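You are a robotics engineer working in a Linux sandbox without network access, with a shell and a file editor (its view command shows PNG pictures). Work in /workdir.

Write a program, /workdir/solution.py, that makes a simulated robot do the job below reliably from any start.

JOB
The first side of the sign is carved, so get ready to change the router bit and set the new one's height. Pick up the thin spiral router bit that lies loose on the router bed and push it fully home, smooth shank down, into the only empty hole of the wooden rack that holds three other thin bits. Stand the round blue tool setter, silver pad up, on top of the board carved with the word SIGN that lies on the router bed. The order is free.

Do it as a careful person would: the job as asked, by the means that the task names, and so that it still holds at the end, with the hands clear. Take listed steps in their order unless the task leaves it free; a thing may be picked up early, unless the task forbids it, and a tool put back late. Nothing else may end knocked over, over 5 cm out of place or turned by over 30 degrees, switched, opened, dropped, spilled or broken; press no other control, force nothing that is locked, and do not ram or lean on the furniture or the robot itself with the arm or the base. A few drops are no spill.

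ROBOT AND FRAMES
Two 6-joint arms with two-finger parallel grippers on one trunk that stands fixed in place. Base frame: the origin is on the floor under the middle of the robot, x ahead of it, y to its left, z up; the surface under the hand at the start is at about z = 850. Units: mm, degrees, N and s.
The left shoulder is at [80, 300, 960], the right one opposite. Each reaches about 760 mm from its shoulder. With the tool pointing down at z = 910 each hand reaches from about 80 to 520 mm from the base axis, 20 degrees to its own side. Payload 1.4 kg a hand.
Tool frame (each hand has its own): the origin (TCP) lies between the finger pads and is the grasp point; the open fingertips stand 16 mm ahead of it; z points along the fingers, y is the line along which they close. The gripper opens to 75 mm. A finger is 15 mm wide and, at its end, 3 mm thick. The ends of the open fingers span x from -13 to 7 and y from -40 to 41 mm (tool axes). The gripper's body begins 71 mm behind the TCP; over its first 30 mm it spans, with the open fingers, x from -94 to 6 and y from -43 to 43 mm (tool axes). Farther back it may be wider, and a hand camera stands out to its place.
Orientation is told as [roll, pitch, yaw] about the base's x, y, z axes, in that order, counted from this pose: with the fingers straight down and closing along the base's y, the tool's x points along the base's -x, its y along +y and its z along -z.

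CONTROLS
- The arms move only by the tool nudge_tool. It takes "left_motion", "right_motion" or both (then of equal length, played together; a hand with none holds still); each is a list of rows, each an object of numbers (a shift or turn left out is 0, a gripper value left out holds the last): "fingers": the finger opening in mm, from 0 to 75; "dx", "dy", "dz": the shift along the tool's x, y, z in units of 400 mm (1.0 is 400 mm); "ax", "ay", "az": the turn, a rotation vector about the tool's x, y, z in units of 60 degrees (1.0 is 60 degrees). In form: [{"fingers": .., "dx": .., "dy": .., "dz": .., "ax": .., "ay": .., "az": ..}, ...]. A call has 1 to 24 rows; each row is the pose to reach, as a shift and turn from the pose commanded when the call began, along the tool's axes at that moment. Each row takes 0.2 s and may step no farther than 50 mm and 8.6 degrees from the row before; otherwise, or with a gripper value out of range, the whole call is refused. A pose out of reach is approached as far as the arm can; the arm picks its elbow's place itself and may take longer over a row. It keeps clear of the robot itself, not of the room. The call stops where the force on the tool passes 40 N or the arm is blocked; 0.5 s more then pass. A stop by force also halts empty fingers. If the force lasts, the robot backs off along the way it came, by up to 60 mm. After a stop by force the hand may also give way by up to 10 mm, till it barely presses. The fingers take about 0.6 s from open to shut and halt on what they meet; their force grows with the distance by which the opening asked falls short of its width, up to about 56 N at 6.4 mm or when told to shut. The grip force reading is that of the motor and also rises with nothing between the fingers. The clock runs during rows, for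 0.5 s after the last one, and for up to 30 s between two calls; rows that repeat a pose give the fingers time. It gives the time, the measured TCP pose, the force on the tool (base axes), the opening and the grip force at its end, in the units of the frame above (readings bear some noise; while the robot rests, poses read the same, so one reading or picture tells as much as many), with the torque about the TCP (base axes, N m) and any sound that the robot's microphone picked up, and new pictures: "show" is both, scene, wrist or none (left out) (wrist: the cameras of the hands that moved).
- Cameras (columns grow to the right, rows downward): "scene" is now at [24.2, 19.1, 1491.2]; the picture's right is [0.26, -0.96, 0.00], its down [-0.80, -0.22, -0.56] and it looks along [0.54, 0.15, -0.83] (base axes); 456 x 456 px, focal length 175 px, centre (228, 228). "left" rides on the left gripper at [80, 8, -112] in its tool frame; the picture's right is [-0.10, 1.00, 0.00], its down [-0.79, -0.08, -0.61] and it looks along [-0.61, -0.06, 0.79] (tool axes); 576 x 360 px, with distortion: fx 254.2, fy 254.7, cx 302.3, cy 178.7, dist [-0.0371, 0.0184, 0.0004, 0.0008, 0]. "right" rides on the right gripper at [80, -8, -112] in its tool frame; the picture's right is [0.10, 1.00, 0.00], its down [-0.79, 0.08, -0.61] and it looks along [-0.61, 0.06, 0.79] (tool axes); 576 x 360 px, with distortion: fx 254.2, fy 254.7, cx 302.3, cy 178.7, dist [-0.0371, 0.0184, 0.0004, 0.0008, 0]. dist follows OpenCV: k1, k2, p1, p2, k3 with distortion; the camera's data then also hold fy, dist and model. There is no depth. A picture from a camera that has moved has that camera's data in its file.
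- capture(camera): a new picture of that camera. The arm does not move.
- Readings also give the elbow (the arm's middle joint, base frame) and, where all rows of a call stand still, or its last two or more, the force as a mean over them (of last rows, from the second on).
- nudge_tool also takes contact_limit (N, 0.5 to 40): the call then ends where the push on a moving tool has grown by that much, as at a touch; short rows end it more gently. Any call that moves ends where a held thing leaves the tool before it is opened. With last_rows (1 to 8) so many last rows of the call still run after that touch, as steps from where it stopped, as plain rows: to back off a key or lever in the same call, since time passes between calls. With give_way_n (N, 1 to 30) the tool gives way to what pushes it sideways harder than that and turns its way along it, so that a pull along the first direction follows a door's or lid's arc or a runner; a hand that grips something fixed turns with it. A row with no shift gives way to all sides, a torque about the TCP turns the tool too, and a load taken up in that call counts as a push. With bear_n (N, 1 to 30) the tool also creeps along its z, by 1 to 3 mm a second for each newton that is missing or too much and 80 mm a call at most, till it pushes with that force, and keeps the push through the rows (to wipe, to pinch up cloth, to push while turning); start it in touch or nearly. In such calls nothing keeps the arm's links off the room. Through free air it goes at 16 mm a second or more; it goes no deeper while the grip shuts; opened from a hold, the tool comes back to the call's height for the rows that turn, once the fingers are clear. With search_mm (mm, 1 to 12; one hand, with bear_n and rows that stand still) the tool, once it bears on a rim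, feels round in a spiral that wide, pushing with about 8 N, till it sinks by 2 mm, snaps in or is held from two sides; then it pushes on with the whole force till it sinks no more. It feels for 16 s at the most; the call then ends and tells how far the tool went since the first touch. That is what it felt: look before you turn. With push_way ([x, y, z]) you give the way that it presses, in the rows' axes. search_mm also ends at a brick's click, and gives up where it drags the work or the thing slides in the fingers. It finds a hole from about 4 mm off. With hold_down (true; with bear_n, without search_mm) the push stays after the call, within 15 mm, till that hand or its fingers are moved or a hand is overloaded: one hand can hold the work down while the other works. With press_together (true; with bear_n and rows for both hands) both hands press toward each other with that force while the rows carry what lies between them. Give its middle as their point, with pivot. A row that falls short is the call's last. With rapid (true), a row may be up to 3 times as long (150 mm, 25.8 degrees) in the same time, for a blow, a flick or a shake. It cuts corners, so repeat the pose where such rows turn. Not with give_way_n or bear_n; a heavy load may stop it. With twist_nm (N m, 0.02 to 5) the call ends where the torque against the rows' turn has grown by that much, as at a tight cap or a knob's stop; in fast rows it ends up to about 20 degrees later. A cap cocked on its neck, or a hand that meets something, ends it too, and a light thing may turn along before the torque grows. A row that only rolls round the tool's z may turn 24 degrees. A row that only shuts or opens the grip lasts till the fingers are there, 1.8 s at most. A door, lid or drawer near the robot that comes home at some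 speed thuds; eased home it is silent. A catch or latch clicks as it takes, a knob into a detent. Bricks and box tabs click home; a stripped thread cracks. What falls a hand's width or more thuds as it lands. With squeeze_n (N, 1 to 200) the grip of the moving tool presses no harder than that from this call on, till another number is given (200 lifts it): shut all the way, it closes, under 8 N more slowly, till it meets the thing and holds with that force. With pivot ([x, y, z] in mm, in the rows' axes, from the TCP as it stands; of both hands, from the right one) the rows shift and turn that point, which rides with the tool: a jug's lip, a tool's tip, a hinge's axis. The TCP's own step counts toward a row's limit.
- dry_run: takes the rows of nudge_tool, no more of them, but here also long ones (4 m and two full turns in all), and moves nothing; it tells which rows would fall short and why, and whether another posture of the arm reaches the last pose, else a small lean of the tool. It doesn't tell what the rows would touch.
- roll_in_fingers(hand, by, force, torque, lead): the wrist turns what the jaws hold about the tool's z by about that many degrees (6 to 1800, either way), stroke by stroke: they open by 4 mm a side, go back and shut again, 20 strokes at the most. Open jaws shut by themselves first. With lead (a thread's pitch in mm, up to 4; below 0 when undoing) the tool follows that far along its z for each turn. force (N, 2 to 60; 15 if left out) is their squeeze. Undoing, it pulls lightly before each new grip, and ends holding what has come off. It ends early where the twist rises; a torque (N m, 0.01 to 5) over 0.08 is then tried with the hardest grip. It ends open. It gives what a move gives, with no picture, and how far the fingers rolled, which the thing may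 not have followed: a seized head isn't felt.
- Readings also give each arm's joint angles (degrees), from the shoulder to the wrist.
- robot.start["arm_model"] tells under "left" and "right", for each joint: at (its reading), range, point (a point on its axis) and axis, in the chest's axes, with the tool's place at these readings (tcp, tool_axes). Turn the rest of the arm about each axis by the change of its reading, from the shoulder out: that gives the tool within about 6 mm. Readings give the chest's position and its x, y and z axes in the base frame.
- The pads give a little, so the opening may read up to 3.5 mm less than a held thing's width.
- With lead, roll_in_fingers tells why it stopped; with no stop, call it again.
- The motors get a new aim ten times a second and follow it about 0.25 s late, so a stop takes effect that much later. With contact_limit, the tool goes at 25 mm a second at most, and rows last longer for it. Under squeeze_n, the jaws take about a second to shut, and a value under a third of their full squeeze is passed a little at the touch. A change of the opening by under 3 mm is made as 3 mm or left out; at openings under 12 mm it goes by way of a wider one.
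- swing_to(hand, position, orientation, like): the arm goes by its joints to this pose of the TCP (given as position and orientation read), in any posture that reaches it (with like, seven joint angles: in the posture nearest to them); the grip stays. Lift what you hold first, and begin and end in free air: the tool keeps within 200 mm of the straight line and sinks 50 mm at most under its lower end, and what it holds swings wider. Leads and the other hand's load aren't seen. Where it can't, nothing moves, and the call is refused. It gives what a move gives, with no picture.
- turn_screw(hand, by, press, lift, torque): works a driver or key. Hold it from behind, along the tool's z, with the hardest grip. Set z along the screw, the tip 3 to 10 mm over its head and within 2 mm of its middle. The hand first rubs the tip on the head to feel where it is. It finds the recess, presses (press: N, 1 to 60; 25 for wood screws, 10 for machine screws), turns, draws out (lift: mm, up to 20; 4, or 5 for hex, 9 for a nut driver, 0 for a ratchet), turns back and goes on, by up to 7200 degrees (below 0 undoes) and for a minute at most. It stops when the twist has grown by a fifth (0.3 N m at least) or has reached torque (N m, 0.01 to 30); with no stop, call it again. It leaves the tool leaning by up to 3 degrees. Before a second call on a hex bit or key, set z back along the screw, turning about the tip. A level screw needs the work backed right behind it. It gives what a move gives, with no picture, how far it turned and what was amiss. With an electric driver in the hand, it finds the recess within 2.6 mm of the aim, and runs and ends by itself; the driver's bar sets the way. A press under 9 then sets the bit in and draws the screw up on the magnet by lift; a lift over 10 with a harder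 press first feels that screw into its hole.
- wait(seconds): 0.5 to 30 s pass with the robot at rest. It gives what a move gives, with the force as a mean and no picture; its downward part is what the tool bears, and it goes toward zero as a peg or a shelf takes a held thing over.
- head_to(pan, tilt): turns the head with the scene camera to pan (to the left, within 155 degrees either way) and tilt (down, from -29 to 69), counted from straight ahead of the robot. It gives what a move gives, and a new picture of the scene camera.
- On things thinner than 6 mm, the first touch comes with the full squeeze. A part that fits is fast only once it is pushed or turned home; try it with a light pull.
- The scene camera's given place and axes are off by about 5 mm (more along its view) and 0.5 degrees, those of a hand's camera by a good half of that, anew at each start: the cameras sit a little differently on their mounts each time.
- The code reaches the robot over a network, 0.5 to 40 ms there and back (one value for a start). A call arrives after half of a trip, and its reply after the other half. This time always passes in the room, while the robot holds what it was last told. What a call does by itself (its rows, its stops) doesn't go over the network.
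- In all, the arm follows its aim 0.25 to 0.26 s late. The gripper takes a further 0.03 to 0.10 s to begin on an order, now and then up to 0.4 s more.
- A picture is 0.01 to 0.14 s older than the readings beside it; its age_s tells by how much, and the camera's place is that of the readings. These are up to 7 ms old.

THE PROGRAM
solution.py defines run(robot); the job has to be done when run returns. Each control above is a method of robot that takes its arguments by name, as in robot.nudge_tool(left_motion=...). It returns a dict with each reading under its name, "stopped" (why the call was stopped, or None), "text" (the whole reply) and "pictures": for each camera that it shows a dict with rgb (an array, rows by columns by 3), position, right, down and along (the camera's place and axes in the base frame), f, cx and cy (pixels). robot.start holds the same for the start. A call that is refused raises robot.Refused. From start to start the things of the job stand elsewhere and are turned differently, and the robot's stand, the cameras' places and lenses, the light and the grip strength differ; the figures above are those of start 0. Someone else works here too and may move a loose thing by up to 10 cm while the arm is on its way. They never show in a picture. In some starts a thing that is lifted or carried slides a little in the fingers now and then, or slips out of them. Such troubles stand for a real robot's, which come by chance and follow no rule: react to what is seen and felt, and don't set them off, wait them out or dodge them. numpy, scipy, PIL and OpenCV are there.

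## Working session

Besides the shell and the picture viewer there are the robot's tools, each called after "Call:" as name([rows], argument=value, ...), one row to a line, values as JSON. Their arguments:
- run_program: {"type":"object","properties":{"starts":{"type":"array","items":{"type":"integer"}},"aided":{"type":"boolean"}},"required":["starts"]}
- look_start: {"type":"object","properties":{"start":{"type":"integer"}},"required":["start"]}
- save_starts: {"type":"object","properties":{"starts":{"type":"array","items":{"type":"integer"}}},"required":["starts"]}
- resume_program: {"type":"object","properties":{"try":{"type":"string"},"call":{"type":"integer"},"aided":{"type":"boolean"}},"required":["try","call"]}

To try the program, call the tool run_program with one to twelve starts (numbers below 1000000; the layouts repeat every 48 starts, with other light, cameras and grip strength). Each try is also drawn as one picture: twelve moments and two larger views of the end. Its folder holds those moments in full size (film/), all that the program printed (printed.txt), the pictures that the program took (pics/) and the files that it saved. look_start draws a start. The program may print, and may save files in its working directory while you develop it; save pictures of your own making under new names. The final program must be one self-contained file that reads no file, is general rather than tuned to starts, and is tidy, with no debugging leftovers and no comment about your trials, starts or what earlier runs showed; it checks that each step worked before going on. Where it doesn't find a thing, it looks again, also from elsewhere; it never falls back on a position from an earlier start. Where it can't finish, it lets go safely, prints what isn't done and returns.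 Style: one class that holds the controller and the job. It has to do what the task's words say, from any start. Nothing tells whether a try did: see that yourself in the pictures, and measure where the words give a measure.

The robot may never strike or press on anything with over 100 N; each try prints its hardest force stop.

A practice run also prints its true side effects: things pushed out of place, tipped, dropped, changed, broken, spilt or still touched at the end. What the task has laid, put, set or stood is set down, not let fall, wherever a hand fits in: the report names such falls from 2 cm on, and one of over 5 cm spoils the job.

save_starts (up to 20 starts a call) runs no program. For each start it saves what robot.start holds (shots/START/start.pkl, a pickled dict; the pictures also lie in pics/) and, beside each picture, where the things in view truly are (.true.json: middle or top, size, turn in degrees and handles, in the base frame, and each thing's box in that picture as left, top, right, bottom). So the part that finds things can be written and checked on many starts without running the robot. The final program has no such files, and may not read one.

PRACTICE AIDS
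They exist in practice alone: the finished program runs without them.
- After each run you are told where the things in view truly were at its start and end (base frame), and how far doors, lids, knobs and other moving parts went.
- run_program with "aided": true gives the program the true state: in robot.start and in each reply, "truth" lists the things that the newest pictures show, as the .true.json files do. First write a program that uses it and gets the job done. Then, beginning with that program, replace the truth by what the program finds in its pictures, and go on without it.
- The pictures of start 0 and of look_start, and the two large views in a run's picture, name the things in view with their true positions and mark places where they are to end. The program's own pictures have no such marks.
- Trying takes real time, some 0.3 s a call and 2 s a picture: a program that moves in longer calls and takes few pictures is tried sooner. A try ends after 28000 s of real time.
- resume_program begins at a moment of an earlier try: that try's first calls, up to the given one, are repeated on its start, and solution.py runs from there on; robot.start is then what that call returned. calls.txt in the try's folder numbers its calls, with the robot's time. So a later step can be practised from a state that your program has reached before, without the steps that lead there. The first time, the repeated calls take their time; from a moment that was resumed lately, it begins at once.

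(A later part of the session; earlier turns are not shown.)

```bash
cd /workdir && ls && wc -l src/*.py && sed -n 1,360p src/d_job.py
```

```text
cam.py
core.py
crop.py
dev.py
e1.py
e10.py
e11.py
e12.py
e13.py
e14.py
e2.py
e3.py
e4.py
e5.py
e6.py
e7.py
e8.py
e9.py
ed.py
kin.py
last.sh
lg.sh
lib.py
log.txt
mk.sh
mk2.sh
mont.py
motion.py
old
pics
pk.py
ranges.pkl
rest.pkl
runs
shots
slit.py
sm.py
solution.py
src
start0
strips.pkl
sv.py
t1.py
t10.py
t11.py
t12.py
t13.py
t14.py
t15.py
t16.py
t17.py
t18.py
t19.py
t2.py
t20.py
t21.py
t22.py
t23.py
t24.py
t25.py
t26.py
t27.py
t28.py
t29.py
t3.py
t30.py
t31.py
t32.py
t33.py
t34.py
t35.py
t36.py
t37.py
t38.py
t39.py
t4.py
t5.py
t6.py
t7.py
t8.py
t9.py
t_basin.py
t_box.py
t_range.py
t_refit.py
t_sign.py
tab.py
tv.py
up.py
v
vis.py
vis_old.py
  247 src/a_vision.py
  233 src/b_vision.py
   50 src/c_arm.py
  706 src/d_job.py
    4 src/only_bit.py
   35 src/x_deep.py
   32 src/x_peck.py
   26 src/z_dev.py
 1333 total


class Job:
    """The controller and the job. A step that doesn't work out raises RuntimeError, and the job is taken up anew."""

    def __init__(self, robot):
        self.robot, self.now = robot, robot.start
        self.arms = {hand: arm_model(robot.start, hand) for hand in PARKING}
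        self.holding, self.jerk = dict.fromkeys(PARKING), 0.0
        self.tip_pixels, self.tip_ranges = {hand: [] for hand in PARKING}, {hand: [] for hand in PARKING}
        self.edge = self.sign = self.setter_place = self.setter_lean = None
        self.rack = self.slot = self.bit_place = None

    # Moving

    def pose(self, hand):
        R = Rotation.from_euler("xyz", self.now[hand + "_orientation"], degrees=True).as_matrix() @ TOOL_DOWN
        return np.array(self.now[hand + "_position"], float), R

    def point(self, hand, about=FINGERTIP):
        p, R = self.pose(hand)
        return p + R @ about

    def width(self, hand):
        return self.now[hand + "_grip_width"]

    def holds(self, hand):
        """Whether the opening is that of the thing which the hand has taken."""
        low, high = {"setter": (40.0, 60.0), "bit": (0.6, 4.5), None: (1.0, 0.0)}[self.holding[hand]]
        return low < self.width(hand) < high

    def follow(self, hand, poses, fingers=None, **options):
        """Takes the tool through poses that lie a row apart."""
        p0, R0 = self.pose(hand)
        for first in range(0, len(poses), 24):
            rows = []
            for p, R in poses[first:first + 24]:
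                values = np.r_[R0.T @ (p - p0) / 400, turn_of(R0.T @ R) / 60]
                rows.append(dict(zip(("dx", "dy", "dz", "ax", "ay", "az"), map(float, values))))
                if fingers is not None:
                    rows[-1]["fingers"] = float(fingers)
            self.now = self.robot.nudge_tool(**{hand + "_motion": rows}, **options)
            if self.now["stopped"]:
                raise RuntimeError("the %s arm stopped: %s" % (hand, self.now["stopped"]))
            if self.holding[hand] and not self.holds(hand):
                raise RuntimeError("the %s is not in the fingers" % self.holding[hand])
            p0, R0 = p, R

    def shift(self, hand, by, rotate=(0, 0, 0), about=FINGERTIP, pace=20.0):
        """Moves a point of the tool in a straight line and turns the tool about it."""
        p, R = self.pose(hand)
        by, rotate = np.array(by, float), np.array(rotate, float)
        count = int(max(1, np.ceil(np.linalg.norm(by) / pace), np.ceil(np.linalg.norm(rotate) / min(6, pace))))
        poses = []
        for part in np.arange(1, count + 1) / count:
            axes = turn(rotate * part) @ R
            poses.append((p + R @ about + by * part - axes @ about, axes))
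        self.follow(hand, poses)

    def steer(self, hand, place, R, about=FINGERTIP, pace=20.0):
        self.shift(hand, place - self.point(hand, about), turn_of(R @ self.pose(hand)[1].T), about, pace)

    def reach(self, hand, place, R):
        """Joint angles that bring the fingertip to this place, or None."""
        return inverse(self.arms[hand], place - R @ FINGERTIP, R)

    def spare(self, hand, place, R):
        """How far the joints are from their ends with the fingertip at this place."""
        arm, joints = self.arms[hand], self.reach(hand, place, R)
        return -np.inf if joints is None else min((joints - arm["low"]).min(), (arm["high"] - joints).min())

    def above(self, hand, place, R, height):
        """The place at this height from which the fingertip comes down: straight over it, else as steeply as it can."""
        rise, inward = max(0.0, height - place[2]), -level(self.facing(hand, place))
        places = [place + rise * (UP + slope * inward) for slope in (0.0, 0.25, 0.5, 1.0)]
        return next((over for over in places if self.reach(hand, over, R) is not None), places[-1])

    def rise(self, hand, height=CLEAR_HEIGHT):
        here, R = self.point(hand), self.pose(hand)[1]
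        if here[2] < height - 12:
            self.shift(hand, self.above(hand, here, R, height + 6) - here)

    def travel(self, hand, place, R, height=CLEAR_HEIGHT):
        """Rises to this height, goes by the joints without dipping under it, and comes down to the place."""
        self.rise(hand, height)
        arm, goal = self.arms[hand], self.reach(hand, self.above(hand, place, R, height), R)
        if goal is None:
            raise RuntimeError("a place is out of the %s hand's reach" % hand)
        joints = np.array(self.now[hand + "_joint angles"], float)[JOINTS]
        (p0, R0), (model_p, model_R) = self.pose(hand), forward(arm, joints)[:2]
        floor, way = min(height, self.point(hand)[2]), []
        for part in np.linspace(0, 1, 121):
            p, axes = forward(arm, joints + (goal - joints) * part)[:2]
            p, axes = p + (p0 - model_p) * (1 - part), turn(turn_of(R0 @ model_R.T) * (1 - part)) @ axes
            way.append((p + UP * max(0.0, floor - (p + axes @ FINGERTIP)[2]), axes))
        poses, last = [], way[0]
        for here, ahead in zip(way[1:], way[2:] + [None]):
            if ahead is None or np.linalg.norm(ahead[0] - last[0]) > 30 or np.linalg.norm(turn_of(ahead[1] @ last[1].T)) > 7.5:
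                poses.append(here)
                last = here
        self.follow(hand, poses)
        self.steer(hand, place, R)

    def press(self, hand, way, limit, line, about=FINGERTIP, step=3.0, lag=9.0, least=0.0):
        """Moves along a line in small steps until the soft arm falls behind by lag, as it does at a touch.

        The joints' friction lets the arm through in jerks, so it may fall behind by two of those without a touch, and
        by more before it gets going. Over the first part of the way (least) it pushes on against three times the lag."""
        start, trail = self.point(hand, about), [0.0]
        while True:
            off = line - self.point(hand, about)
            self.shift(hand, way * step + np.clip(0.5 * (off - way * (off @ way)), -step, step), pace=step)
            trail.append((self.point(hand, about) - start) @ way)
            if trail[-1] > limit:
                raise RuntimeError("the %s hand met nothing where it felt for it" % hand)
            self.jerk = np.diff(trail).max()
            window = round(max(3 * lag * (trail[-1] < least), 21 * (trail[-1] < 3), 2.2 * self.jerk, lag) / step)
            if len(trail) > window and trail[-1] - trail[-1 - window] < 0.25 * lag:
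                log("   press", step, np.round(np.diff(trail), 1))
                return self.point(hand, about)

    def grip(self, hand, opening, thing=None, **options):
        """Sets the fingers; with a thing named, they have to hold it from now on."""
        self.holding[hand] = thing
        self.follow(hand, [self.pose(hand)] * 5, fingers=opening, **options)

    def facing(self, hand, place):
        return heading_of(place - self.arms[hand]["point"][1])

    def least_lean(self, hand, place, heading, low=0):
        """The smallest lean of the tool with which the fingertip gets to this place."""
        for lean in range(low, 48, 2):
            if self.reach(hand, place, tool_axes(heading, lean)) is not None:
                return lean
        raise RuntimeError("a place is out of the %s hand's reach" % hand)

    def park(self, hand):
        place, heading = PARKING[hand]
        if np.linalg.norm(self.point(hand) - place) > 40:
            self.travel(hand, np.array(place), tool_axes(heading, 0))

    # Looking

    def look(self, hand):
        """A view from the hand, its camera placed so that the fingertips show where the readings put them."""
        view = make_view(self.robot.capture(camera=hand)["pictures"][hand])
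        fingertip, pixels, ranges = self.point(hand), self.tip_pixels[hand], self.tip_ranges[hand]
        if self.width(hand) < 0.6:
            score, pixel = find_wedge(view, project(view, fingertip), 3.0, 0.29, 0.29)
            pixels += [pixel] * bool(score > 0.92)
        elif self.width(hand) > 70:
            score, distance = range_fingertips(view, fingertip + np.outer([-1, 1], self.pose(hand)[1][:, 1]) * (self.width(hand) + 3) / 2)
            ranges += [distance] * bool(score > 0.9)
            log("range", score, distance)
        sight = rays(view, sorted(pixels, key=lambda pixel: pixel[1])[len(pixels) // 2]) if pixels else fingertip - view["t"]
        view["t"] = fingertip - unit(sight) * (np.median(ranges) if ranges else np.linalg.norm(fingertip - view["t"]))
        view["fingertip"] = project(view, fingertip)
        view["hidden"] = hand_mask(view["hue"].shape, view["fingertip"], 0.1 if hand == "right" else -0.1, self.width(hand))
        keep(self, hand, view)
        return view

    def look_at(self, hand, place, gap, aside=0.0, height=CLEAR_HEIGHT):
        """A view with the fingers pointing at the place from this far, as steeply as the arm can."""
        heading = self.facing(hand, place) + aside
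        for lean in range(0, 60, 3):
            R = tool_axes(heading, lean)
            if self.reach(hand, place - gap * R[:, 2], R) is not None:
                self.travel(hand, place - gap * R[:, 2], R, height)
                return self.look(hand)
        raise RuntimeError("a place is out of the %s hand's sight" % hand)

    def sight_fingers(self, hand, opening, sightings):
        """Looks at the fingertips over the bed's bare front strip, in one place after another, till they show clearly."""
        self.grip(hand, opening)
        for along in (-60, 20, -130, 80):
            if not sightings:
                y = along if hand == "right" else -along
                self.look_at(hand, self.edge[0] + 35 * level(self.edge[1]) + (y - self.edge[0][1]) * level(self.edge[1] + 90), 50)

    def on_bed(self, place, margin=0.0):
        return (place - self.edge[0]) @ level(self.edge[1]) > margin

    def overview(self, attempt=0):
        """With both hands out of the way: a view of the whole bed from the head, in which its front edge shows."""
        for hand in PARKING:
            self.park(hand)
        for pan in np.roll([10, 30, -15], -attempt):
            self.now = self.robot.head_to(pan=float(pan), tilt=52.0)
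            view = make_view(self.now["pictures"]["scene"])
            keep(self, "scene", view)
            self.edge = find_front_edge(view, BED, np.array([400.0, -100.0]), 220) or self.edge
            if self.edge:
                return view
        raise RuntimeError("the bed's front edge is not to be seen")

    def boards(self, view, size, tint, hand):
        """The boards of this kind on the bed and within the hand's reach, in a view of the whole bed."""
        found = find_boards(view, size, tint, self.arms[hand]["point"][1], 700)
        return [board for board in found if self.on_bed(board[1])]

    # The tool setter

    def see_sign(self):
        """Takes the sign's pose from a view of the left hand; gives that view and the turn that levels it."""
        for _ in range(3):
            expected = self.sign["middle"]
            view = self.look_at("left", expected - 35 * level(self.facing("left", expected)), 135, height=BED + 55)
            signs = [as_board(middle, yaw + quarter) for _, middle, yaw in find_boards(view, SIGN, 1, expected, 140, seen=0.35)[:1] for quarter in (0, 90)]
            for _ in range(2):
                signs = list(filter(None, (fit_board(view, SIGN, sign["middle"], sign["axes"]) for sign in signs)))
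            sign = max(signs, key=lambda sign: sign["tint"], default=None)
            log("sign seen", sign and (sign["middle"], sign["tint"], np.degrees(sign["axes"][:2, 2])), "from", expected)
            if sign is None or sign["tint"] < 0.02:
                break
            self.sign = dict(sign, middle=self.point("left") + levelling(sign) @ (sign["middle"] - self.point("left")))
            if np.linalg.norm(self.sign["middle"] - expected) < 45:
                return view, sign
        raise RuntimeError("the hand doesn't see the sign")

    def setter_is_on_sign(self):
        """Whether the setter is seen in the sign's middle, where the letters bear it level."""
        view, sign = self.see_sign()
        foot = find_setter(view)
        if foot is None:
            return False
        eye, off = (view["t"] - sign["middle"]) @ sign["axes"], (foot - sign["middle"]) @ sign["axes"]
        off = eye + (off - eye) * eye[2] / (eye[2] - off[2])
        log("setter off the middle", off)
        rep(self, "checked", "left")
        return bool(abs(off[0]) < 25 and abs(off[1]) < 14)

    def take_setter(self, foot):
        """Comes down round the setter until the fingers touch, centres them by sight and grips it by its rim."""
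        sure = False
        for _ in range(6):
            heading = self.facing("left", foot)
            R = tool_axes(heading, self.least_lean("left", foot, heading, self.setter_lean))
            back = level(heading) * np.interp(self.setter_lean, [0, 15, 40], [6.5, 6.0, 2.0])
            self.travel("left", foot - back + 38 * UP, R, foot[2] + 38)
            seen = find_setter(self.look("left"))
            log("over setter", seen, "from", foot)
            if seen is None:
                break
            if np.linalg.norm(seen - foot) > 12:
                foot, sure = seen, False
                continue
            touch = self.press("left", -UP, 60, (foot if sure else seen) - back)
            foot, sure = find_setter(self.look("left")), True
            log("at setter", foot, "touch", touch)
            rep(self, "touch", "left")
            if foot is None:
                break
            off = (foot - back - touch) @ turn(UP * heading)
            if abs(off[0]) < 4.5 and abs(off[1]) < 7 and off[2] > -11:
                self.setter_place = np.r_[foot[:2], touch[2]]
                self.grip("left", 0, "setter", squeeze_n=200)
                return
        raise RuntimeError("the fingers didn't get round the setter")

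    def set_setter_down(self, place):
        """Lowers the setter till it stands, the hand leaning as it did when it took it, and lets go."""
        heading, over = self.facing("left", place), place + 32 * UP
        self.travel("left", over, tool_axes(heading, self.least_lean("left", over, heading, self.setter_lean)), over[2])
        self.press("left", -UP, 70, place - 4 * level(heading))
        log("aim", place - 4 * level(heading))
        rep(self, "set down", "left")
        self.shift("left", 5 * UP)
        self.grip("left", 75)
        self.shift("left", 50 * UP, pace=10)

    def stand_setter(self, attempt):
        view = self.overview(attempt)
        signs = self.boards(view, SIGN, 1, "left")
        spots = [spot for spot in find_blue_spots(view, np.array([520.0, 180.0]), 420) if self.on_bed(spot)]
        log("signs", signs[:2], "spots", spots[:3])
        if not signs:
            raise RuntimeError("the sign is not to be seen")
        self.sign = as_board(*signs[0][1:])
        self.grip("left", 75)
        if self.setter_is_on_sign():
            return
        self.sight_fingers("left", 75, self.tip_ranges["left"])
        for spot in spots[:3]:
            view = self.look_at("left", spot, 130, [0, 15, -15][attempt % 3])
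            foot = find_setter(view)
            log("setter seen", foot, "from", spot)
            if foot is not None and self.on_bed(foot, -25):
                break
        else:
            raise RuntimeError("the setter is not to be seen")
        places = [np.r_[place[:2], BED + 45] for place in (foot, self.sign["middle"])]
        self.setter_lean = max(self.least_lean("left", p + 15 * level(self.facing("left", p)), self.facing("left", p)) for p in places)
        log("lean", self.setter_lean)
        self.take_setter(foot)
        rep(self, "gripped", "left")
        self.set_setter_down(self.sign["middle"])
        if not self.setter_is_on_sign():
            raise RuntimeError("the setter is not seen standing in the middle of the sign")

    # Finding and taking the bit

    def hole(self):
        return self.rack["middle"] + SLOTS[self.slot] * self.rack["axes"][:, 0]

    def see_rack(self, view, near):
        """Takes the pose of a rack with three bits, or four once it is known, from a view of the right hand."""
        for _, middle, yaw in find_boards(view, RACK, -1, near, 130)[:2]:
            axes = turn(UP * yaw)
            if self.rack and axes[:, 0] @ self.rack["axes"][:, 0] < 0:
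                axes = turn(UP * 180) @ axes
            rack = fit_board(view, RACK, middle, axes, SLOTS)
            log("rack", rack and [rack[k] for k in ("middle", "stems", "holes", "tint")])
            if rack is None or rack["tint"] > -0.025:
                continue
            empty = np.flatnonzero(rack["stems"] < 0.25)
            if len(empty) == 1 and rack["holes"][empty[0]] > 0.3:
                self.rack, self.slot = rack, int(empty[0])
                return True
            if len(empty) == 0 and self.rack and np.linalg.norm(rack["middle"] - near) < 50:
                self.rack = rack
                return True
        return False

    def locate_rack(self, attempt):
        """Looks for the rack where it was, then wherever the head sees such a board; gives the view that shows it."""
        self.grip("right", 75)
        for from_head in (False, True)[self.rack is None:]:
            places = [board[1] for board in self.boards(self.overview(attempt), RACK, -1, "right")[:3]] if from_head else [self.rack["middle"]]
            log("rack places", places)
            for place in places:
                view = self.look_at("right", place + 15 * level(self.facing("right", place)), 90, [0, 15, -15][attempt % 3])
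                if self.see_rack(view, place):
                    return view
        raise RuntimeError("the rack is not to be seen")

    def from_rack(self, places):
        ends = self.rack["middle"] + np.outer(SLOTS[[0, -1]], self.rack["axes"][:, 0])
        return segment_distance(np.array(places)[:, :2], *ends[:, :2])

    def clear_spot(self, depth):
        """A place before the right arm, this far behind the bed's edge, away from the rack and the loose bit."""
        across, side = level(self.edge[1]), level(self.edge[1] + 90)
        places = [self.edge[0] + across * depth + side * (y - self.edge[0][1]) for y in (-220, -160, -280, -100, -340)]
        room = self.from_rack(places)
        if self.bit_place is not None and not self.holding["right"]:
            room = np.minimum(room, np.linalg.norm(np.array(places) - self.bit_place, axis=1))
        return places[int(np.argmax(np.minimum(room, 80)))]

    def bits_in(self, view):
        """The loose bits in a view; what is seen through the row of standing bits doesn't count."""
        stands = lambda ends: self.from_rack([on_level(view, project(view, ends.mean(0)), BED + z) for z in range(10, 50, 5)]).min() < 15
        return [ends for ends in find_bits(view, BED) if self.on_bed(ends.mean(0), -20) and not stands(ends)]

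    def examine_bit(self, ends):
        """Looks closely at what seems to be the bit: its fluted end and its other end, or None."""
        evidence = 0.0
        for gap, aside in ((62, 0), (38, 20), (38, -20), (30, 0)):
            middle = ends.mean(0)
            view = self.look_at("right", middle + 22 * level(self.facing("right", middle)), gap, aside, BED + 55)
            seen = sorted(self.bits_in(view), key=lambda e: np.linalg.norm(e.mean(0) - middle))
```

```bash
cd /workdir && sed -n 360,760p src/d_job.py
```

```text
            seen = sorted(self.bits_in(view), key=lambda e: np.linalg.norm(e.mean(0) - middle))
            log("close look", [e.ravel() for e in seen])
            if not seen or np.linalg.norm(seen[0].mean(0) - middle) > 130:
                return None
            moved = np.linalg.norm(seen[0].mean(0) - middle) > 25
            ends = seen[0] if (seen[0][1] - seen[0][0]) @ (ends[1] - ends[0]) > 0 else seen[0][::-1]
            evidence = 0.0 if moved else evidence + flutes_first(view, ends)
            log("flutes", evidence)
            if abs(evidence) > 0.9:
                break
        return ends if evidence >= 0 else ends[::-1]

    def locate_bit(self, view):
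        """Searches this view, then the place where the bit was last, then the bed all round: its two ends."""
        centre = self.rack["middle"] - RACK[2] * UP if self.bit_place is None else self.bit_place
        across, side = level(self.edge[1]), level(self.edge[1] + 90)
        grid = [self.edge[0] + across * depth + side * along for depth in (60, 170, 280) for along in range(-400, 301, 140)]
        for place in [None, centre] + sorted(grid, key=lambda p: np.linalg.norm(p - centre)):
            if place is not None:
                if self.reach("right", place, tool_axes(self.facing("right", place), 44)) is None:
                    continue
                view = self.look_at("right", place, 120)
            log("search", place, [e.mean(0) for e in self.bits_in(view)])
            for rough in self.bits_in(view)[:2]:
                ends = self.examine_bit(rough)
                if ends is not None:
                    self.bit_place = ends.mean(0)
                    return ends
        raise RuntimeError("the loose bit is not to be seen")

    def can_pinch(self, place, heading, lean):
        """Whether the hand gets to the place in this attitude, with its camera clear of the rack."""
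        R = tool_axes(heading, lean)
        camera = place + R @ (CAMERA_CORNER - FINGERTIP)
        return (level(heading) @ level(self.facing("right", place)) > -0.2
                and (camera[2] > BED + 60 or self.from_rack([camera])[0] > 55)
                and all(self.reach("right", place + UP * z, R) is not None for z in (0, 30)))

    def lift_bit(self, lying):
        """Lifts the bit, whose ends lay so from the fingertip as the fingers shut; gives its ends in the tool's axes."""
        R = self.pose("right")[1]
        log("lying", lying @ R)
        rep(self, "pinched")
        self.shift("right", 40 * UP, -2 * R[:, 1], pace=4)
        return FINGERTIP + lying @ R * [1, 0, 1] / np.linalg.norm(unit(lying[1] - lying[0]) @ R[:, ::2])

    def pinch_bit(self, ends, at, heading, lean):
        """Grips the bit this far from its fluted end, touching the bed astride it; gives its ends in the tool's axes."""
        R = tool_axes(heading, lean)
        slant = abs(unit(ends[1] - ends[0]) @ R[:, 1])
        room = min(38 + 35 * slant, max(14.0, 2 * self.from_rack(ends).min() - 58))
        for _ in range(6):
            aim = ends[0] + at * unit(ends[1] - ends[0])
            self.travel("right", aim + 24 * UP, R, BED + (24 if np.linalg.norm(aim - self.point("right")) < 35 else 55))
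            self.grip("right", room)
            touch = self.press("right", -UP, 50, aim)
            ends = gauge_bit(self.look("right"), ends, touch)
            rep(self, "at bit")
            if ends is None:
                break
            off = (ends[0] + at * unit(ends[1] - ends[0]) - touch) @ turn(UP * heading)
            log("pinch off", off, "length", np.linalg.norm(ends[1] - ends[0]))
            if abs(off[0]) < 2.0 and abs(off[1]) < 5:
                self.grip("right", 0, "bit", squeeze_n=200)
                return self.lift_bit(ends - touch)
        raise RuntimeError("the fingers didn't get astride the bit")

    def lay_bit(self, roll=None):
        """Lays the bit flat in a clear spot, letting it turn in the fingers as it meets the bed."""
        place = self.clear_spot(65)
        heading = self.facing("right", place)
        lean = self.least_lean("right", place + 60 * UP, heading)
        R = tool_axes(heading, PICK_LEAN) if roll is None else tool_axes(heading, lean, roll)
        way = unit(unit(R[:, 0] * [1, 1, 0]) - UP)
        self.travel("right", place - 56 * way, R)
        self.grip("right", 0, "bit", squeeze_n=EASED_GRIP)
        self.bit_place = self.press("right", way, 90, place, least=46.0)
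        self.shift("right", -5 * way)
        self.grip("right", 16, squeeze_n=200)
        self.shift("right", 40 * UP, pace=8)
        rep(self, "laid")

    def take_bit(self, ends):
        """Lifts the bit by its flutes and gives its ends in the tool's axes, or else only lays it so that this can be done."""
        axis = heading_of(ends[1] - ends[0])
        for lean, off in product(PICK_LEAN + np.array([0, 5, 9]), (0, 12, -12, 24, -24)):
            if self.can_pinch(ends[0], axis + off, lean):
                return self.pinch_bit(ends, PINCH_AT, axis + off, lean)
        grasps = sorted(product(range(0, 49, 6), range(-45, 46, 15), (0, 180)), key=lambda g: g[0] + 1.5 * abs(g[1]) + g[2] / 20)
        for lean, off, flip in grasps:
            if self.can_pinch(ends.mean(0), axis + off + flip, lean):
                self.pinch_bit(ends, BIT_LENGTH / 2, axis + off + flip, lean)
                self.lay_bit(-100.0 if flip else 0.0)
                return None
        raise RuntimeError("the bit lies where the hand can't take it")

    def ledge(self):
        """A point of the rack's near top edge beside the empty hole, the way across the rack from it, and the way up."""
        along, across, up = self.rack["axes"].T
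        across = across * np.sign(across @ level(self.facing("right", self.hole())))
        return self.hole() + 8 * np.sign(SLOTS[self.slot]) * along - RACK[1] / 2 * across, across, up

    def rest_bit(self, held):
        """Lays the bit across the rack's top with its flutes out over the edge; gives the tool's axes for that."""
        for height in (40, 16) + (2,) * 6:
            edge, across, up = self.ledge()
            R = levelling(self.rack).T @ tool_axes(heading_of(across), PICK_LEAN + 2)
            place = edge - OVERHANG * across + height * up
            if height > 30:
                self.travel("right", place - 15 * across, R, BED + 55)
            elif height > 10:
                self.steer("right", place, R, held[0], pace=6)
            else:
                self.approach(place, R, held[0])
            self.refit_rack(self.look("right"))
            edge, across, up = self.ledge()
            off = np.array([across, np.cross(up, across), up]) @ (self.point("right", held[0]) - edge)
            log("rest off", off)
            rep(self, "resting")
            if abs(off[0] + OVERHANG) < 2.0 and abs(off[1]) < 3.5 and off[2] < 4.6:
                self.grip("right", 20)
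                return R
        raise RuntimeError("the bit didn't get onto the rack's edge")

    def regrip_bit(self, R):
        """Takes the flutes, which stand out over the rack's edge, deep between the fingers, where they can't turn.

        The shut fingers hide the shank, so its end is measured just before, and again if the hand slides as they shut."""
        overhang, placed = OVERHANG, False
        for attempt in range(7):
            if not placed:
                edge, across, up = self.ledge()
                place = edge - max(7.0, overhang - 5) * across + 0.6 * up
                if attempt:
                    self.shift("right", 16 * UP, pace=5)
                    self.approach(place + 2 * up, R, FINGERTIP)
                self.peck(place, FINGERTIP)
            view, fingertip = self.look("right"), self.point("right")
            self.refit_rack(view)
            edge, across, up = self.ledge()
            ends = find_resting_bit(view, edge, across, up)
            rep(self, "dipped")
            if ends is not None:
                overhang, tail = (edge - ends[0]) @ across, ends[0] - fingertip
                log("overhang", overhang, "tail", tail @ across, tail @ np.cross(up, across), tail @ up)
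            placed = ends is not None and -8.5 < tail @ across < 1 and 3.5 < tail @ up < 9.5
            if placed:
                self.grip("right", 0, "bit", squeeze_n=200)
                log("slid", self.point("right") - fingertip)
                if abs((self.point("right") - fingertip) @ view["R"][:, 1]) < 0.5:
                    return self.lift_bit(ends - self.point("right"))
                self.grip("right", 20)
        self.grip("right", 0, "bit", squeeze_n=200)
        raise RuntimeError("the fingers didn't get round the flutes")

    # Racking the bit

    def racking_axes(self, held):
        """The tool's axes that stand the held bit on its shank, with the hand off the rack and far from its joints' ends."""
        lean = 90 - lean_of(held)
        outward, best = self.rack["axes"][:, 0] * np.sign(SLOTS[self.slot]), (-np.inf, None)
        for heading in range(-120, 121, 3):
            R = tool_axes(heading, lean, 180)
            if self.from_rack([self.hole() - 130 * level(heading)])[0] > 60:
                spare = min(self.spare("right", self.hole() + z * UP, R) for z in (0, 70))
                best = max(best, (spare - 10 * np.sign(level(heading) @ outward), heading, R), key=lambda choice: choice[0])
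        if best[1] is None:
            raise RuntimeError("the hole is out of the right hand's reach")
        log("racking", best[:2], lean)
        return best[2]

    def refit_rack(self, view):
        """Takes the rack's pose anew from a view in which the fingers hide the hole."""
        filled = [i != self.slot for i in range(len(SLOTS))]
        for off in [np.zeros(3)] + [view["R"] @ level(heading) * 12 for heading in range(0, 360, 60)]:
            rack = fit_board(view, RACK, self.rack["middle"] + off, self.rack["axes"], SLOTS, filled)
            log("refit", rack and [rack[k] for k in ("middle", "stems", "holes", "tint")], rack and np.degrees(rack["axes"][:2, 2]))
            stems = rack["stems"][filled] if rack else np.zeros(1)
            if stems.min() > 0.08 and stems.mean() > 0.3 and np.linalg.norm(rack["middle"] - self.rack["middle"]) < 26:
                self.rack = rack
                return
        raise RuntimeError("the rack is not seen under the bit")

    def bring_bit_over_hole(self, held):
        """Carries the bit over the hole and squares it to the rack; gives the tool's axes for that."""
        for aside in (0, 40, -40, 0):
            expected, R = self.hole(), self.racking_axes(held)
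            self.travel("right", expected + 70 * UP - 40 * level(heading_of(R[:, 2]) + aside), R, BED + 105)
            rep(self, "over rack")
            if self.see_rack(self.look("right"), self.rack["middle"]) and np.linalg.norm(self.hole() - expected) < 40:
                break
        else:
            raise RuntimeError("the rack is not seen under the bit")
        for height in (32, 24):
            self.steer("right", self.hole() + height * UP, R, held[1], pace=8)
            self.refit_rack(self.look("right"))
            axes = self.pose("right")[1]
            tilt = np.degrees(np.cross(axes @ unit(held[0] - held[1]), self.rack["axes"][:, 2]))
            R = turn(np.clip(tilt, -10, 10)) @ axes
            log("tilt", tilt)
            rep(self, "square")
        return R

    def approach(self, place, R, about):
        """Brings the bit's end down to a place a little over the rack, in steps that the joints' friction lets through."""
        self.steer("right", np.r_[place[:2], max(place[2] + 8, self.point("right", about)[2])], R, about, pace=6)
        for _ in range(14):
            off = place - self.point("right", about)
            if off[2] > -1:
                break
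            self.shift("right", np.r_[0.7 * off[:2], max(0.8 * off[2], -3.0)], pace=1.5)

    def peck(self, goal, about):
        """Lowers the bit's end onto the goal until it rests or has sunk past it; gives the place that it got to."""
        still, zs = 0, []
        for _ in range(36):
            before = self.point("right", about)
            off = goal - before
            self.shift("right", np.r_[np.clip(0.7 * off[:2], -0.8, 0.8) * (off[2] < -0.4), -1.2], pace=0.6)
            here = self.point("right", about)
            zs.append(round(before[2] - here[2], 1))
            still = still + 1 if before[2] - here[2] < 0.35 else 0
            if here[2] < goal[2] - 4 or 1.2 * still >= max(3.5, 1.5 * self.jerk) + 5 * (off[2] < -1.5):
                break
        log("   steps", zs)
        return here

    def off_hole(self, about):
        """By sight: how far a point of the bit is beside the hole if it is level with the rack's top, and how far over that."""
        view = self.look("right")
        self.refit_rack(view)
        point, up = self.point("right", about), self.rack["axes"][:, 2]
        height, sight = (point - self.hole()) @ up, point - view["t"]
        return point - sight * height / (sight @ up) - self.hole(), height

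    def find_hole(self, about, R):
        """Pecks where the hole most likely is, by sight and by where it was missed, until the bit sinks in."""
        beside = self.hole() + 8 * self.rack["axes"][:, 0] * np.sign(SLOTS[self.slot])
        self.steer("right", beside + 20 * UP, R, about, pace=5)
        here = self.press("right", -UP, 42, beside, about, step=1.5, lag=6.0)
        log("top", here, "seen", self.hole())
        rep(self, "top")
        grid = np.stack([*np.meshgrid(*[np.arange(-4, 4.01, 0.1)] * 2), np.zeros((81, 81))], -1)
        chance = np.exp(-0.5 * ((grid[..., :2] / [0.9, 0.6]) ** 2).sum(-1))
        grid, tops, aim, drift = grid @ turn(UP * heading_of(R[:, 2])).T, [], np.zeros(3), np.zeros(3)
        for count in range(PECKS):
            off, height = self.off_hole(about)
            chance *= 1 - 0.7 * np.exp(-(np.linalg.norm(grid - off, axis=-1) / 0.55) ** 2)
            drift += 0.3 * np.clip(off - aim, -1, 1) * (count > 1)
            tops.append(here[2])
            aim = grid.reshape(-1, 3)[np.argmax(blur(chance, 5.0))]
            log("peck", count, "off", off, "aim", aim, "z", here[2], "height", height, "drift", drift)
            mouth = np.r_[(here - off + aim - drift)[:2], np.median(tops[-5:])]
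            self.shift("right", 22 * UP, pace=8)
            self.approach(mouth + 4 * UP, R, about)
            here = self.peck(mouth, about)
            log("   landed", here - mouth)
            rep(self, "  ")
            if here[2] < mouth[2] - 3:
                return np.r_[here[:2], mouth[2]]
        raise RuntimeError("the bit didn't find the hole")

    def push_home(self, mouth, held):
        """Pushes the bit down the hole, makes sure by sight that it is in it, and lets go."""
        depth = mouth[2] - self.press("right", -UP, 22, mouth, held[1], step=2.0, lag=16.0)[2]
        off, height = self.off_hole(held[1] + depth * unit(held[0] - held[1]))
        log("depth", depth, off, height, self.now["right_wrist_force"])
        rep(self, "home")
        if depth < 9 or height > 9 or np.linalg.norm(off) > 2.5:
            raise RuntimeError("the bit didn't go down the hole")
        self.shift("right", 12 * UP, pace=4)
        self.grip("right", 20)
        rep(self, "released")
        self.shift("right", 45 * UP, pace=8)

    def standing_height(self, view):
        """How far the bit in the hole that was empty stands out of the rack, or None if there is none."""
        heights = np.arange(0, BIT_LENGTH + 1)
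        line = project(view, self.hole() + np.outer(heights, self.rack["axes"][:, 2]))
        ends = trace_rod(view, line[0], line[-1], 3, 0.12) if self.rack["stems"][self.slot] > 0.25 else None
        return None if ends is None else heights[np.argmin(np.linalg.norm(line - ends[1], axis=1))]

    def rack_bit(self, attempt):
        view = self.locate_rack(attempt)
        if self.rack["stems"][self.slot] < 0.25:
            self.sight_fingers("right", 75, self.tip_ranges["right"])
            self.sight_fingers("right", 0, self.tip_pixels["right"])
            ends = self.locate_bit(view)
            for _ in range(3):
                held = self.take_bit(ends)
                if held is not None:
                    break
                self.grip("right", 0)
                ends = self.locate_bit(self.look_at("right", self.bit_place, 90))
            else:
                raise RuntimeError("the bit can't be laid the right way round")
            held = self.regrip_bit(self.rest_bit(held))
            self.push_home(self.find_hole(held[1], self.bring_bit_over_hole(held)), held)
            view = self.locate_rack(attempt)
        height = self.standing_height(view)
        log("height", height)
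        rep(self, "end")
        if height is None or abs(height - BIT_OUT) > 4:
            raise RuntimeError("the bit is not seen fully home in the rack")

    # The whole job

    def let_go(self, hand):
        """Sets down what the hand still holds and lifts the hand clear."""
        if not self.holds(hand):
            if self.holding[hand] == "bit":
                self.bit_place = np.r_[self.point(hand)[:2], BED]
            self.holding[hand] = None
        elif self.holding[hand] == "setter":
            self.set_setter_down(self.setter_place)
        else:
            self.shift(hand, 30 * UP, pace=4)
            self.lay_bit()
        self.rise(hand)

    def persist(self, step, hand, attempts):
        """Tries a step until it works; gives what went wrong last if it never does."""
        trouble = None
        for attempt in range(attempts):
            try:
                self.let_go(hand)
                step(attempt)
                return None
            except (RuntimeError, self.robot.Refused) as error:
                trouble = str(error)
                log("TROUBLE", trouble)
                rep(self, "trouble", hand)
        return trouble

    def run(self):
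        trouble = self.persist(self.stand_setter, "left", 6)
        if trouble:
            print("Not done: the tool setter does not stand on the sign (%s)." % trouble)
        trouble = self.persist(self.rack_bit, "right", 6)
        if trouble:
            print("Not done: the spiral bit is not home in the rack (%s)." % trouble)
        for hand in PARKING:
            self.persist(lambda attempt: self.park(hand), hand, 3)


def run(robot):
    Job(robot).run()
```

```bash
cd /workdir && cat src/a_vision.py
```

```text
"""Racks the loose router bit and stands the tool setter on the carved sign.

The left hand moves the setter. The right hand pinches the bit near its cutting end and swings it upright against the
bed's front edge, so that the hand's camera sees both the shank's end and the hole while the bit is lowered.
"""
from itertools import product

import cv2
import numpy as np
from scipy.optimize import least_squares
from scipy.spatial.transform import Rotation
from scipy.special import ndtr

UP = np.array([0.0, 0.0, 1.0])
BED = 850.0
RACK = np.array([122.0, 40.0, 20.0])
SLOTS = np.array([-42.0, -14.0, 14.0, 42.0])
BIT_OUT = 22.0
BIT_LENGTH, BIT_RADIUS, UNSEEN_END = 38.0, 1.6, 2.8
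FLUTE_PITCHES = np.array([4.6, 5.2])
HOLE_DEPTH, HOLE_RADIUS = 16.0, 2.0
SIGN = np.array([221.0, 192.0, 12.0])
SETTER_RINGS = np.array([[27.0, 0.0], [27.0, 9.0], [21.0, 16.0], [17.0, 20.0]])

TOOL_DOWN = np.diag([-1.0, 1.0, -1.0])
JOINTS = [0, 1, 3, 4, 5, 6]
JOINT_MARGIN = np.array([5.0, 5.0, 19.0, 4.0, 5.0, 5.0])
FINGERTIP = np.array([5.6, 0.0, 16.0])
CAMERA_CORNER = np.array([97.0, 0.0, -99.0])
CLEAR_HEIGHT = BED + 85.0
PARKING = {"left": ([170.0, 470.0, 1000.0], 60.0), "right": ([190.0, -460.0, 1000.0], -55.0)}
PICK_LEAN, PINCH_AT, OVERHANG, EASED_GRIP, PECKS = 38.0, 7.0, 11.0, 15.0, 24


def unit(v):
    return np.asarray(v, float) / np.linalg.norm(v)


def turn(vector):
    """Rotation matrix of a rotation vector in degrees."""
    return Rotation.from_rotvec(np.array(vector, float), degrees=True).as_matrix()


def turn_of(matrix):
    return Rotation.from_matrix(matrix).as_rotvec(degrees=True)


def blur(image, sigma):
    return cv2.GaussianBlur(image, (0, 0), sigma)


def make_view(picture):
    """A picture freed of distortion, with its lens K, axes R and place t."""
    K = np.array([[picture["f"], 0, picture["cx"]], [0, picture.get("fy", picture["f"]), picture["cy"]], [0, 0, 1.0]])
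    rgb = np.asarray(picture["rgb"], np.float32)
    if "dist" in picture:
        maps = cv2.initUndistortRectifyMap(K, np.array(picture["dist"], float), None, K, rgb.shape[1::-1], cv2.CV_32FC1)
        rgb = cv2.remap(rgb, *maps, cv2.INTER_CUBIC, borderMode=cv2.BORDER_REPLICATE).clip(0, 255)
    R = Rotation.from_matrix(np.array([picture["right"], picture["down"], picture["along"]], float).T).as_matrix()
    soft = blur(rgb, 1.0)
    chroma = soft[..., 0] - soft[..., 2]
    hue = (soft[..., 1] - soft[..., 2]) / np.maximum(chroma, 1)
    wood = (chroma > 0.3 * soft[..., 0]) & (chroma > 25) & (hue > 0.35) & (hue < 0.85)
    return dict(rgb=rgb, K=K, R=R, t=np.array(picture["position"], float), hue=hue, wood=wood, hidden=np.zeros_like(wood))


def project(view, points):
    p = (np.asarray(points, float) - view["t"]) @ view["R"] @ view["K"].T
    return p[..., :2] / np.maximum(p[..., 2:], 1e-3)


def rays(view, pixels):
    pixels = np.asarray(pixels, float)
    return np.concatenate([pixels, np.ones_like(pixels[..., :1])], -1) @ np.linalg.inv(view["K"]).T @ view["R"].T


def on_level(view, pixels, z):
    d = rays(view, pixels)
    return view["t"] + d * (z - view["t"][2]) / np.minimum(d[..., 2:], -1e-3)


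def plan(view, image, z, centre, half, step, yaw=0.0):
    """The image as seen from above on the level z, and the place of each of its cells."""
    k = np.arange(-half, half + step / 2, step)
    grid = np.stack([*np.meshgrid(k, k), np.zeros((len(k), len(k)))], -1) @ turn(UP * yaw).T + [centre[0], centre[1], z]
    uv = project(view, grid).astype(np.float32)
    return cv2.remap(image.astype(np.float32), uv, None, cv2.INTER_LINEAR), grid


def find_boards(view, size, tint, centre, half, seen=0.6):
    """Boards of this size whose wood is yellower (tint 1) or redder (tint -1) than all round them.

    Gives (contrast, middle of the top, yaw of the long side), the clearest first."""
    if view["wood"].sum() < 500:
        return []
    step, rim = max(2.0, size[1] / 25), 14.0
    weight = cv2.erode((view["wood"] & ~view["hidden"]).astype(np.float32), np.ones((3, 3)))
    value = np.clip(tint * (view["hue"] - np.median(view["hue"][view["wood"]])), -0.1, 0.1) * weight
    layers = np.dstack([value, weight])
    found = []
    for yaw in range(0, 180, 5):
        top, grid = plan(view, layers, BED + 0.75 * size[2], centre, half + size[0] / 2 + 2 * rim, step, yaw)

        def box(length, width, x, y):
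            mean = cv2.blur(top, (int(length / step) | 1, int(width / step) | 1))
            mean = np.roll(mean, (-round(y / step), -round(x / step)), (0, 1))
            return mean[..., 0] / np.maximum(mean[..., 1], 0.05), mean[..., 1]

        inside, share = box(size[0], size[1], 0, 0)
        sides = [box(rim, size[1], s * (size[0] + rim + 8) / 2, 0) for s in (-1, 1)]
        sides += [box(size[0], rim, 0, s * (size[1] + rim + 8) / 2) for s in (-1, 1)]
        steps = np.array([np.where(part > 0.25, inside - outside, 0.0) for outside, part in sides])
        score = (steps.min(0) + steps.mean(0)) / 2 * np.clip((share - seen) / 0.1, 0, 1)
        score[np.linalg.norm(grid[..., :2] - centre[:2], axis=-1) > half] = 0
        peaks = (score == cv2.dilate(score, np.ones((9, 9)))) & (score > 0.008)
        found += [(float(s), np.array([p[0], p[1], BED + size[2]]), float(yaw)) for s, p in zip(score[peaks], grid[peaks])]
    boards = []
    for board in sorted(found, key=lambda b: -b[0]):
        if all(np.linalg.norm(board[1] - other[1]) > 0.6 * size[0] for other in boards):
            boards.append(board)
    return boards


def darkness(view, size=13):
    """How much darker than the wood round them thin things are, from 0 to 1."""
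    level = view["rgb"][..., 0] + view["rgb"][..., 1]
    shape = cv2.getStructuringElement(cv2.MORPH_ELLIPSE, (size, size))
    ground = blur(cv2.morphologyEx(blur(level, 1.0), cv2.MORPH_CLOSE, shape), 1.0)
    return 1 - level / np.maximum(ground, 20)


def segment_distance(points, a, b):
    along = np.clip((points - a) @ (b - a) / max((b - a) @ (b - a), 1e-9), 0, 1)
    return np.linalg.norm(points - a - along[:, None] * (b - a), axis=1)


def explain(columns, values):
    """What is left of the values after the best mix of the columns, and that mix."""
    A = np.array(columns).T
    mix = np.linalg.solve(A.T @ A + 1e-3 * np.eye(A.shape[1]), A.T @ values)
    return values - A @ mix, mix


def fit_board(view, size, middle, axes, slots=(), filled=None):
    """Fits a board's outline to the picture, and the holes at these slots along it with the bits that stand in them.

    middle and axes are a guess of the top's middle and the board's axes; filled tells which holes hold a bit, if that
    is known. Gives the fitted pose, how dark each hole is and how much of a bit stands in each."""
    rgb, K, hidden = view["rgb"], view["K"], view["hidden"]
    dark = darkness(view)
    chroma = rgb[..., 0] - rgb[..., 2]
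    wood = cv2.morphologyEx(view["wood"].astype(np.uint8), cv2.MORPH_CLOSE, np.ones((9, 9)))
    usable = ~hidden & (cv2.erode(wood, np.ones((3, 3))) > 0)
    if usable.sum() < 2000:
        return None
    tint = (rgb[..., 1] - rgb[..., 2] - np.median(view["hue"][usable]) * chroma) / np.median(chroma[usable])
    ring = np.array([[1, 1, 0], [-1, 1, 0], [-1, -1, 0], [1, -1, 0]]) * size / 2
    faces = [ring] + [np.array([p, p - size[2] * UP, q - size[2] * UP, q]) for p, q in zip(ring, np.roll(ring, -1, 0))]
    slots = np.outer(slots, [1, 0, 0])
    pose = lambda x: (middle + x[:3], turn(x[3:]) @ axes)

    def pixels_near(x, outlines, width, mask):
        origin, R = pose(x)
        canvas = np.zeros(mask.shape, np.uint8)
        for outline in outlines:
            line = np.round(project(view, origin + outline @ R.T)).clip(-2000, 2000).astype(np.int32)
            cv2.polylines(canvas, [line], True, 1, int(width))
        v, u = np.nonzero((canvas > 0) & mask)
        return np.column_stack([u, v]).astype(float), (v, u)

    def face_columns(x, uv, shown, sigma):
        origin, R = pose(x)
        ramp = (uv - uv.mean(0)) / 100
        columns = [np.ones(len(uv)), ramp[:, 0], ramp[:, 1]]
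        for face in shown:
            quad = project(view, origin + face @ R.T)
            edge = np.roll(quad, -1, 0) - quad
            normal = np.column_stack([edge[:, 1], -edge[:, 0]]) / (np.linalg.norm(edge, axis=1)[:, None] + 1e-9)
            c = ndtr((uv @ normal.T - (quad * normal).sum(1)) / sigma)
            cover = np.maximum(c[:, 0] + c[:, 2] - 1, 0) * np.maximum(c[:, 1] + c[:, 3] - 1, 0)
            columns += [cover] + ([cover * ramp[:, 0], cover * ramp[:, 1]] if face is ring else [])
        return columns

    def bit_columns(x, uv, sigma, filled):
        origin, R = pose(x)
        eye, d = (view["t"] - origin) @ R, rays(view, uv) @ R
        flat = eye[:2] - d[:, :2] * eye[2] / np.minimum(d[:, 2:], -1e-3)
        soft = sigma * np.linalg.norm(eye) / K[0, 0]
        cover = lambda r, radius: ndtr((radius - r) / soft) - ndtr((-radius - r) / soft)
        columns = [np.ones(len(uv))]
        for slot, has_bit in zip(slots[:, :2], filled):
            lower = cover(np.linalg.norm(flat - slot, axis=1), HOLE_RADIUS)
            columns.append(lower)
            for height in (7, 14, 20) if has_bit else ():
                end = eye[:2] + (slot - eye[:2]) * eye[2] / (eye[2] - height)
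                upper = np.maximum(cover(segment_distance(flat, slot, end), 1.5), lower)
                columns.append(upper - lower)
                lower = upper
        return columns

    x, mix, every = np.zeros(6), np.zeros((0, 4)), [True] * len(slots)
    holds = every if filled is None else filled
    for sigma in (5.0, 2.5, 2.0, 1.1, 1.1):
        origin, R = pose(x)
        with_bits = len(slots) > 0 and sigma <= 2
        shown = [f for f in faces if np.cross(f[1] - f[0], f[2] - f[1]) @ ((view["t"] - origin) @ R - f[0]) > 0]
        extra = np.sqrt(max(sigma ** 2 - 1.0, 0.2))
        share = np.maximum(blur(usable.astype(np.float32), extra), 1e-3)
        edge_uv, edge_at = pixels_near(x, shown, 4 * sigma + 6, usable)
        stems = [np.array([s, s + UP * BIT_OUT * has_bit]) for s, has_bit in zip(slots, holds)]
        stem_uv, stem_at = pixels_near(x, stems, 4 * sigma + 10, ~hidden)
        if len(edge_uv) < 300 or len(stem_uv) < 15 * len(slots):
            return None
        thin = max(1, int(sigma))
        edge_uv, edge_value = edge_uv[::thin], (blur(tint * usable, extra) / share)[edge_at][::thin]
        stem_value = blur(dark, extra)[stem_at]
        crease_uv, crease_at = pixels_near(x, [face[[0, 3]] for face in shown if face is not ring], 3 * sigma + 4, usable)
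        light = blur(rgb[..., 0], extra)[crease_at] / np.median(rgb[..., 0][usable])

        def misfit(x):
            parts = [explain(face_columns(x, edge_uv, shown, sigma), edge_value)[0] / 0.03]
            if with_bits:
                parts.append(explain(bit_columns(x, stem_uv, sigma, holds), stem_value)[0] / 0.12)
            if with_bits and len(light) > 50:
                parts.append(explain(face_columns(x, crease_uv, shown, sigma), light)[0] / 0.1)
            return np.concatenate(parts + [x[2:5] / ([6.0, 3.0, 3.0] if sigma <= 2 else [2.0, 0.7, 0.7])])

        x = least_squares(lambda y: misfit(y - 100), x + 100, diff_step=2e-4, max_nfev=12, xtol=1e-4).x - 100
        if with_bits:
            probe_uv, probe_at = pixels_near(x, [np.array([s, s + UP * BIT_OUT]) for s in slots], 14, ~hidden)
            if len(probe_uv) < 60:
                return None
            mix = explain(bit_columns(x, probe_uv, sigma, every), blur(dark, extra)[probe_at])[1][1:].reshape(-1, 4)
            if filled is None:
                holds = list(mix[:, 1:3].mean(1) > 0.2)
    origin, R = pose(x)
    contrast = explain(face_columns(x, edge_uv, shown, sigma), edge_value)[1][3]
    return dict(middle=origin, axes=R, holes=mix[:, 0], stems=mix[:, 1:3].mean(1), tint=contrast)


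def as_board(middle, yaw):
    return dict(middle=middle, axes=turn(UP * yaw))


def levelling(board):
    """The turn that takes the error of the arm's readings out of a view, told from a board that lies level."""
    return turn(np.degrees(np.cross(board["axes"][:, 2], UP)))
```

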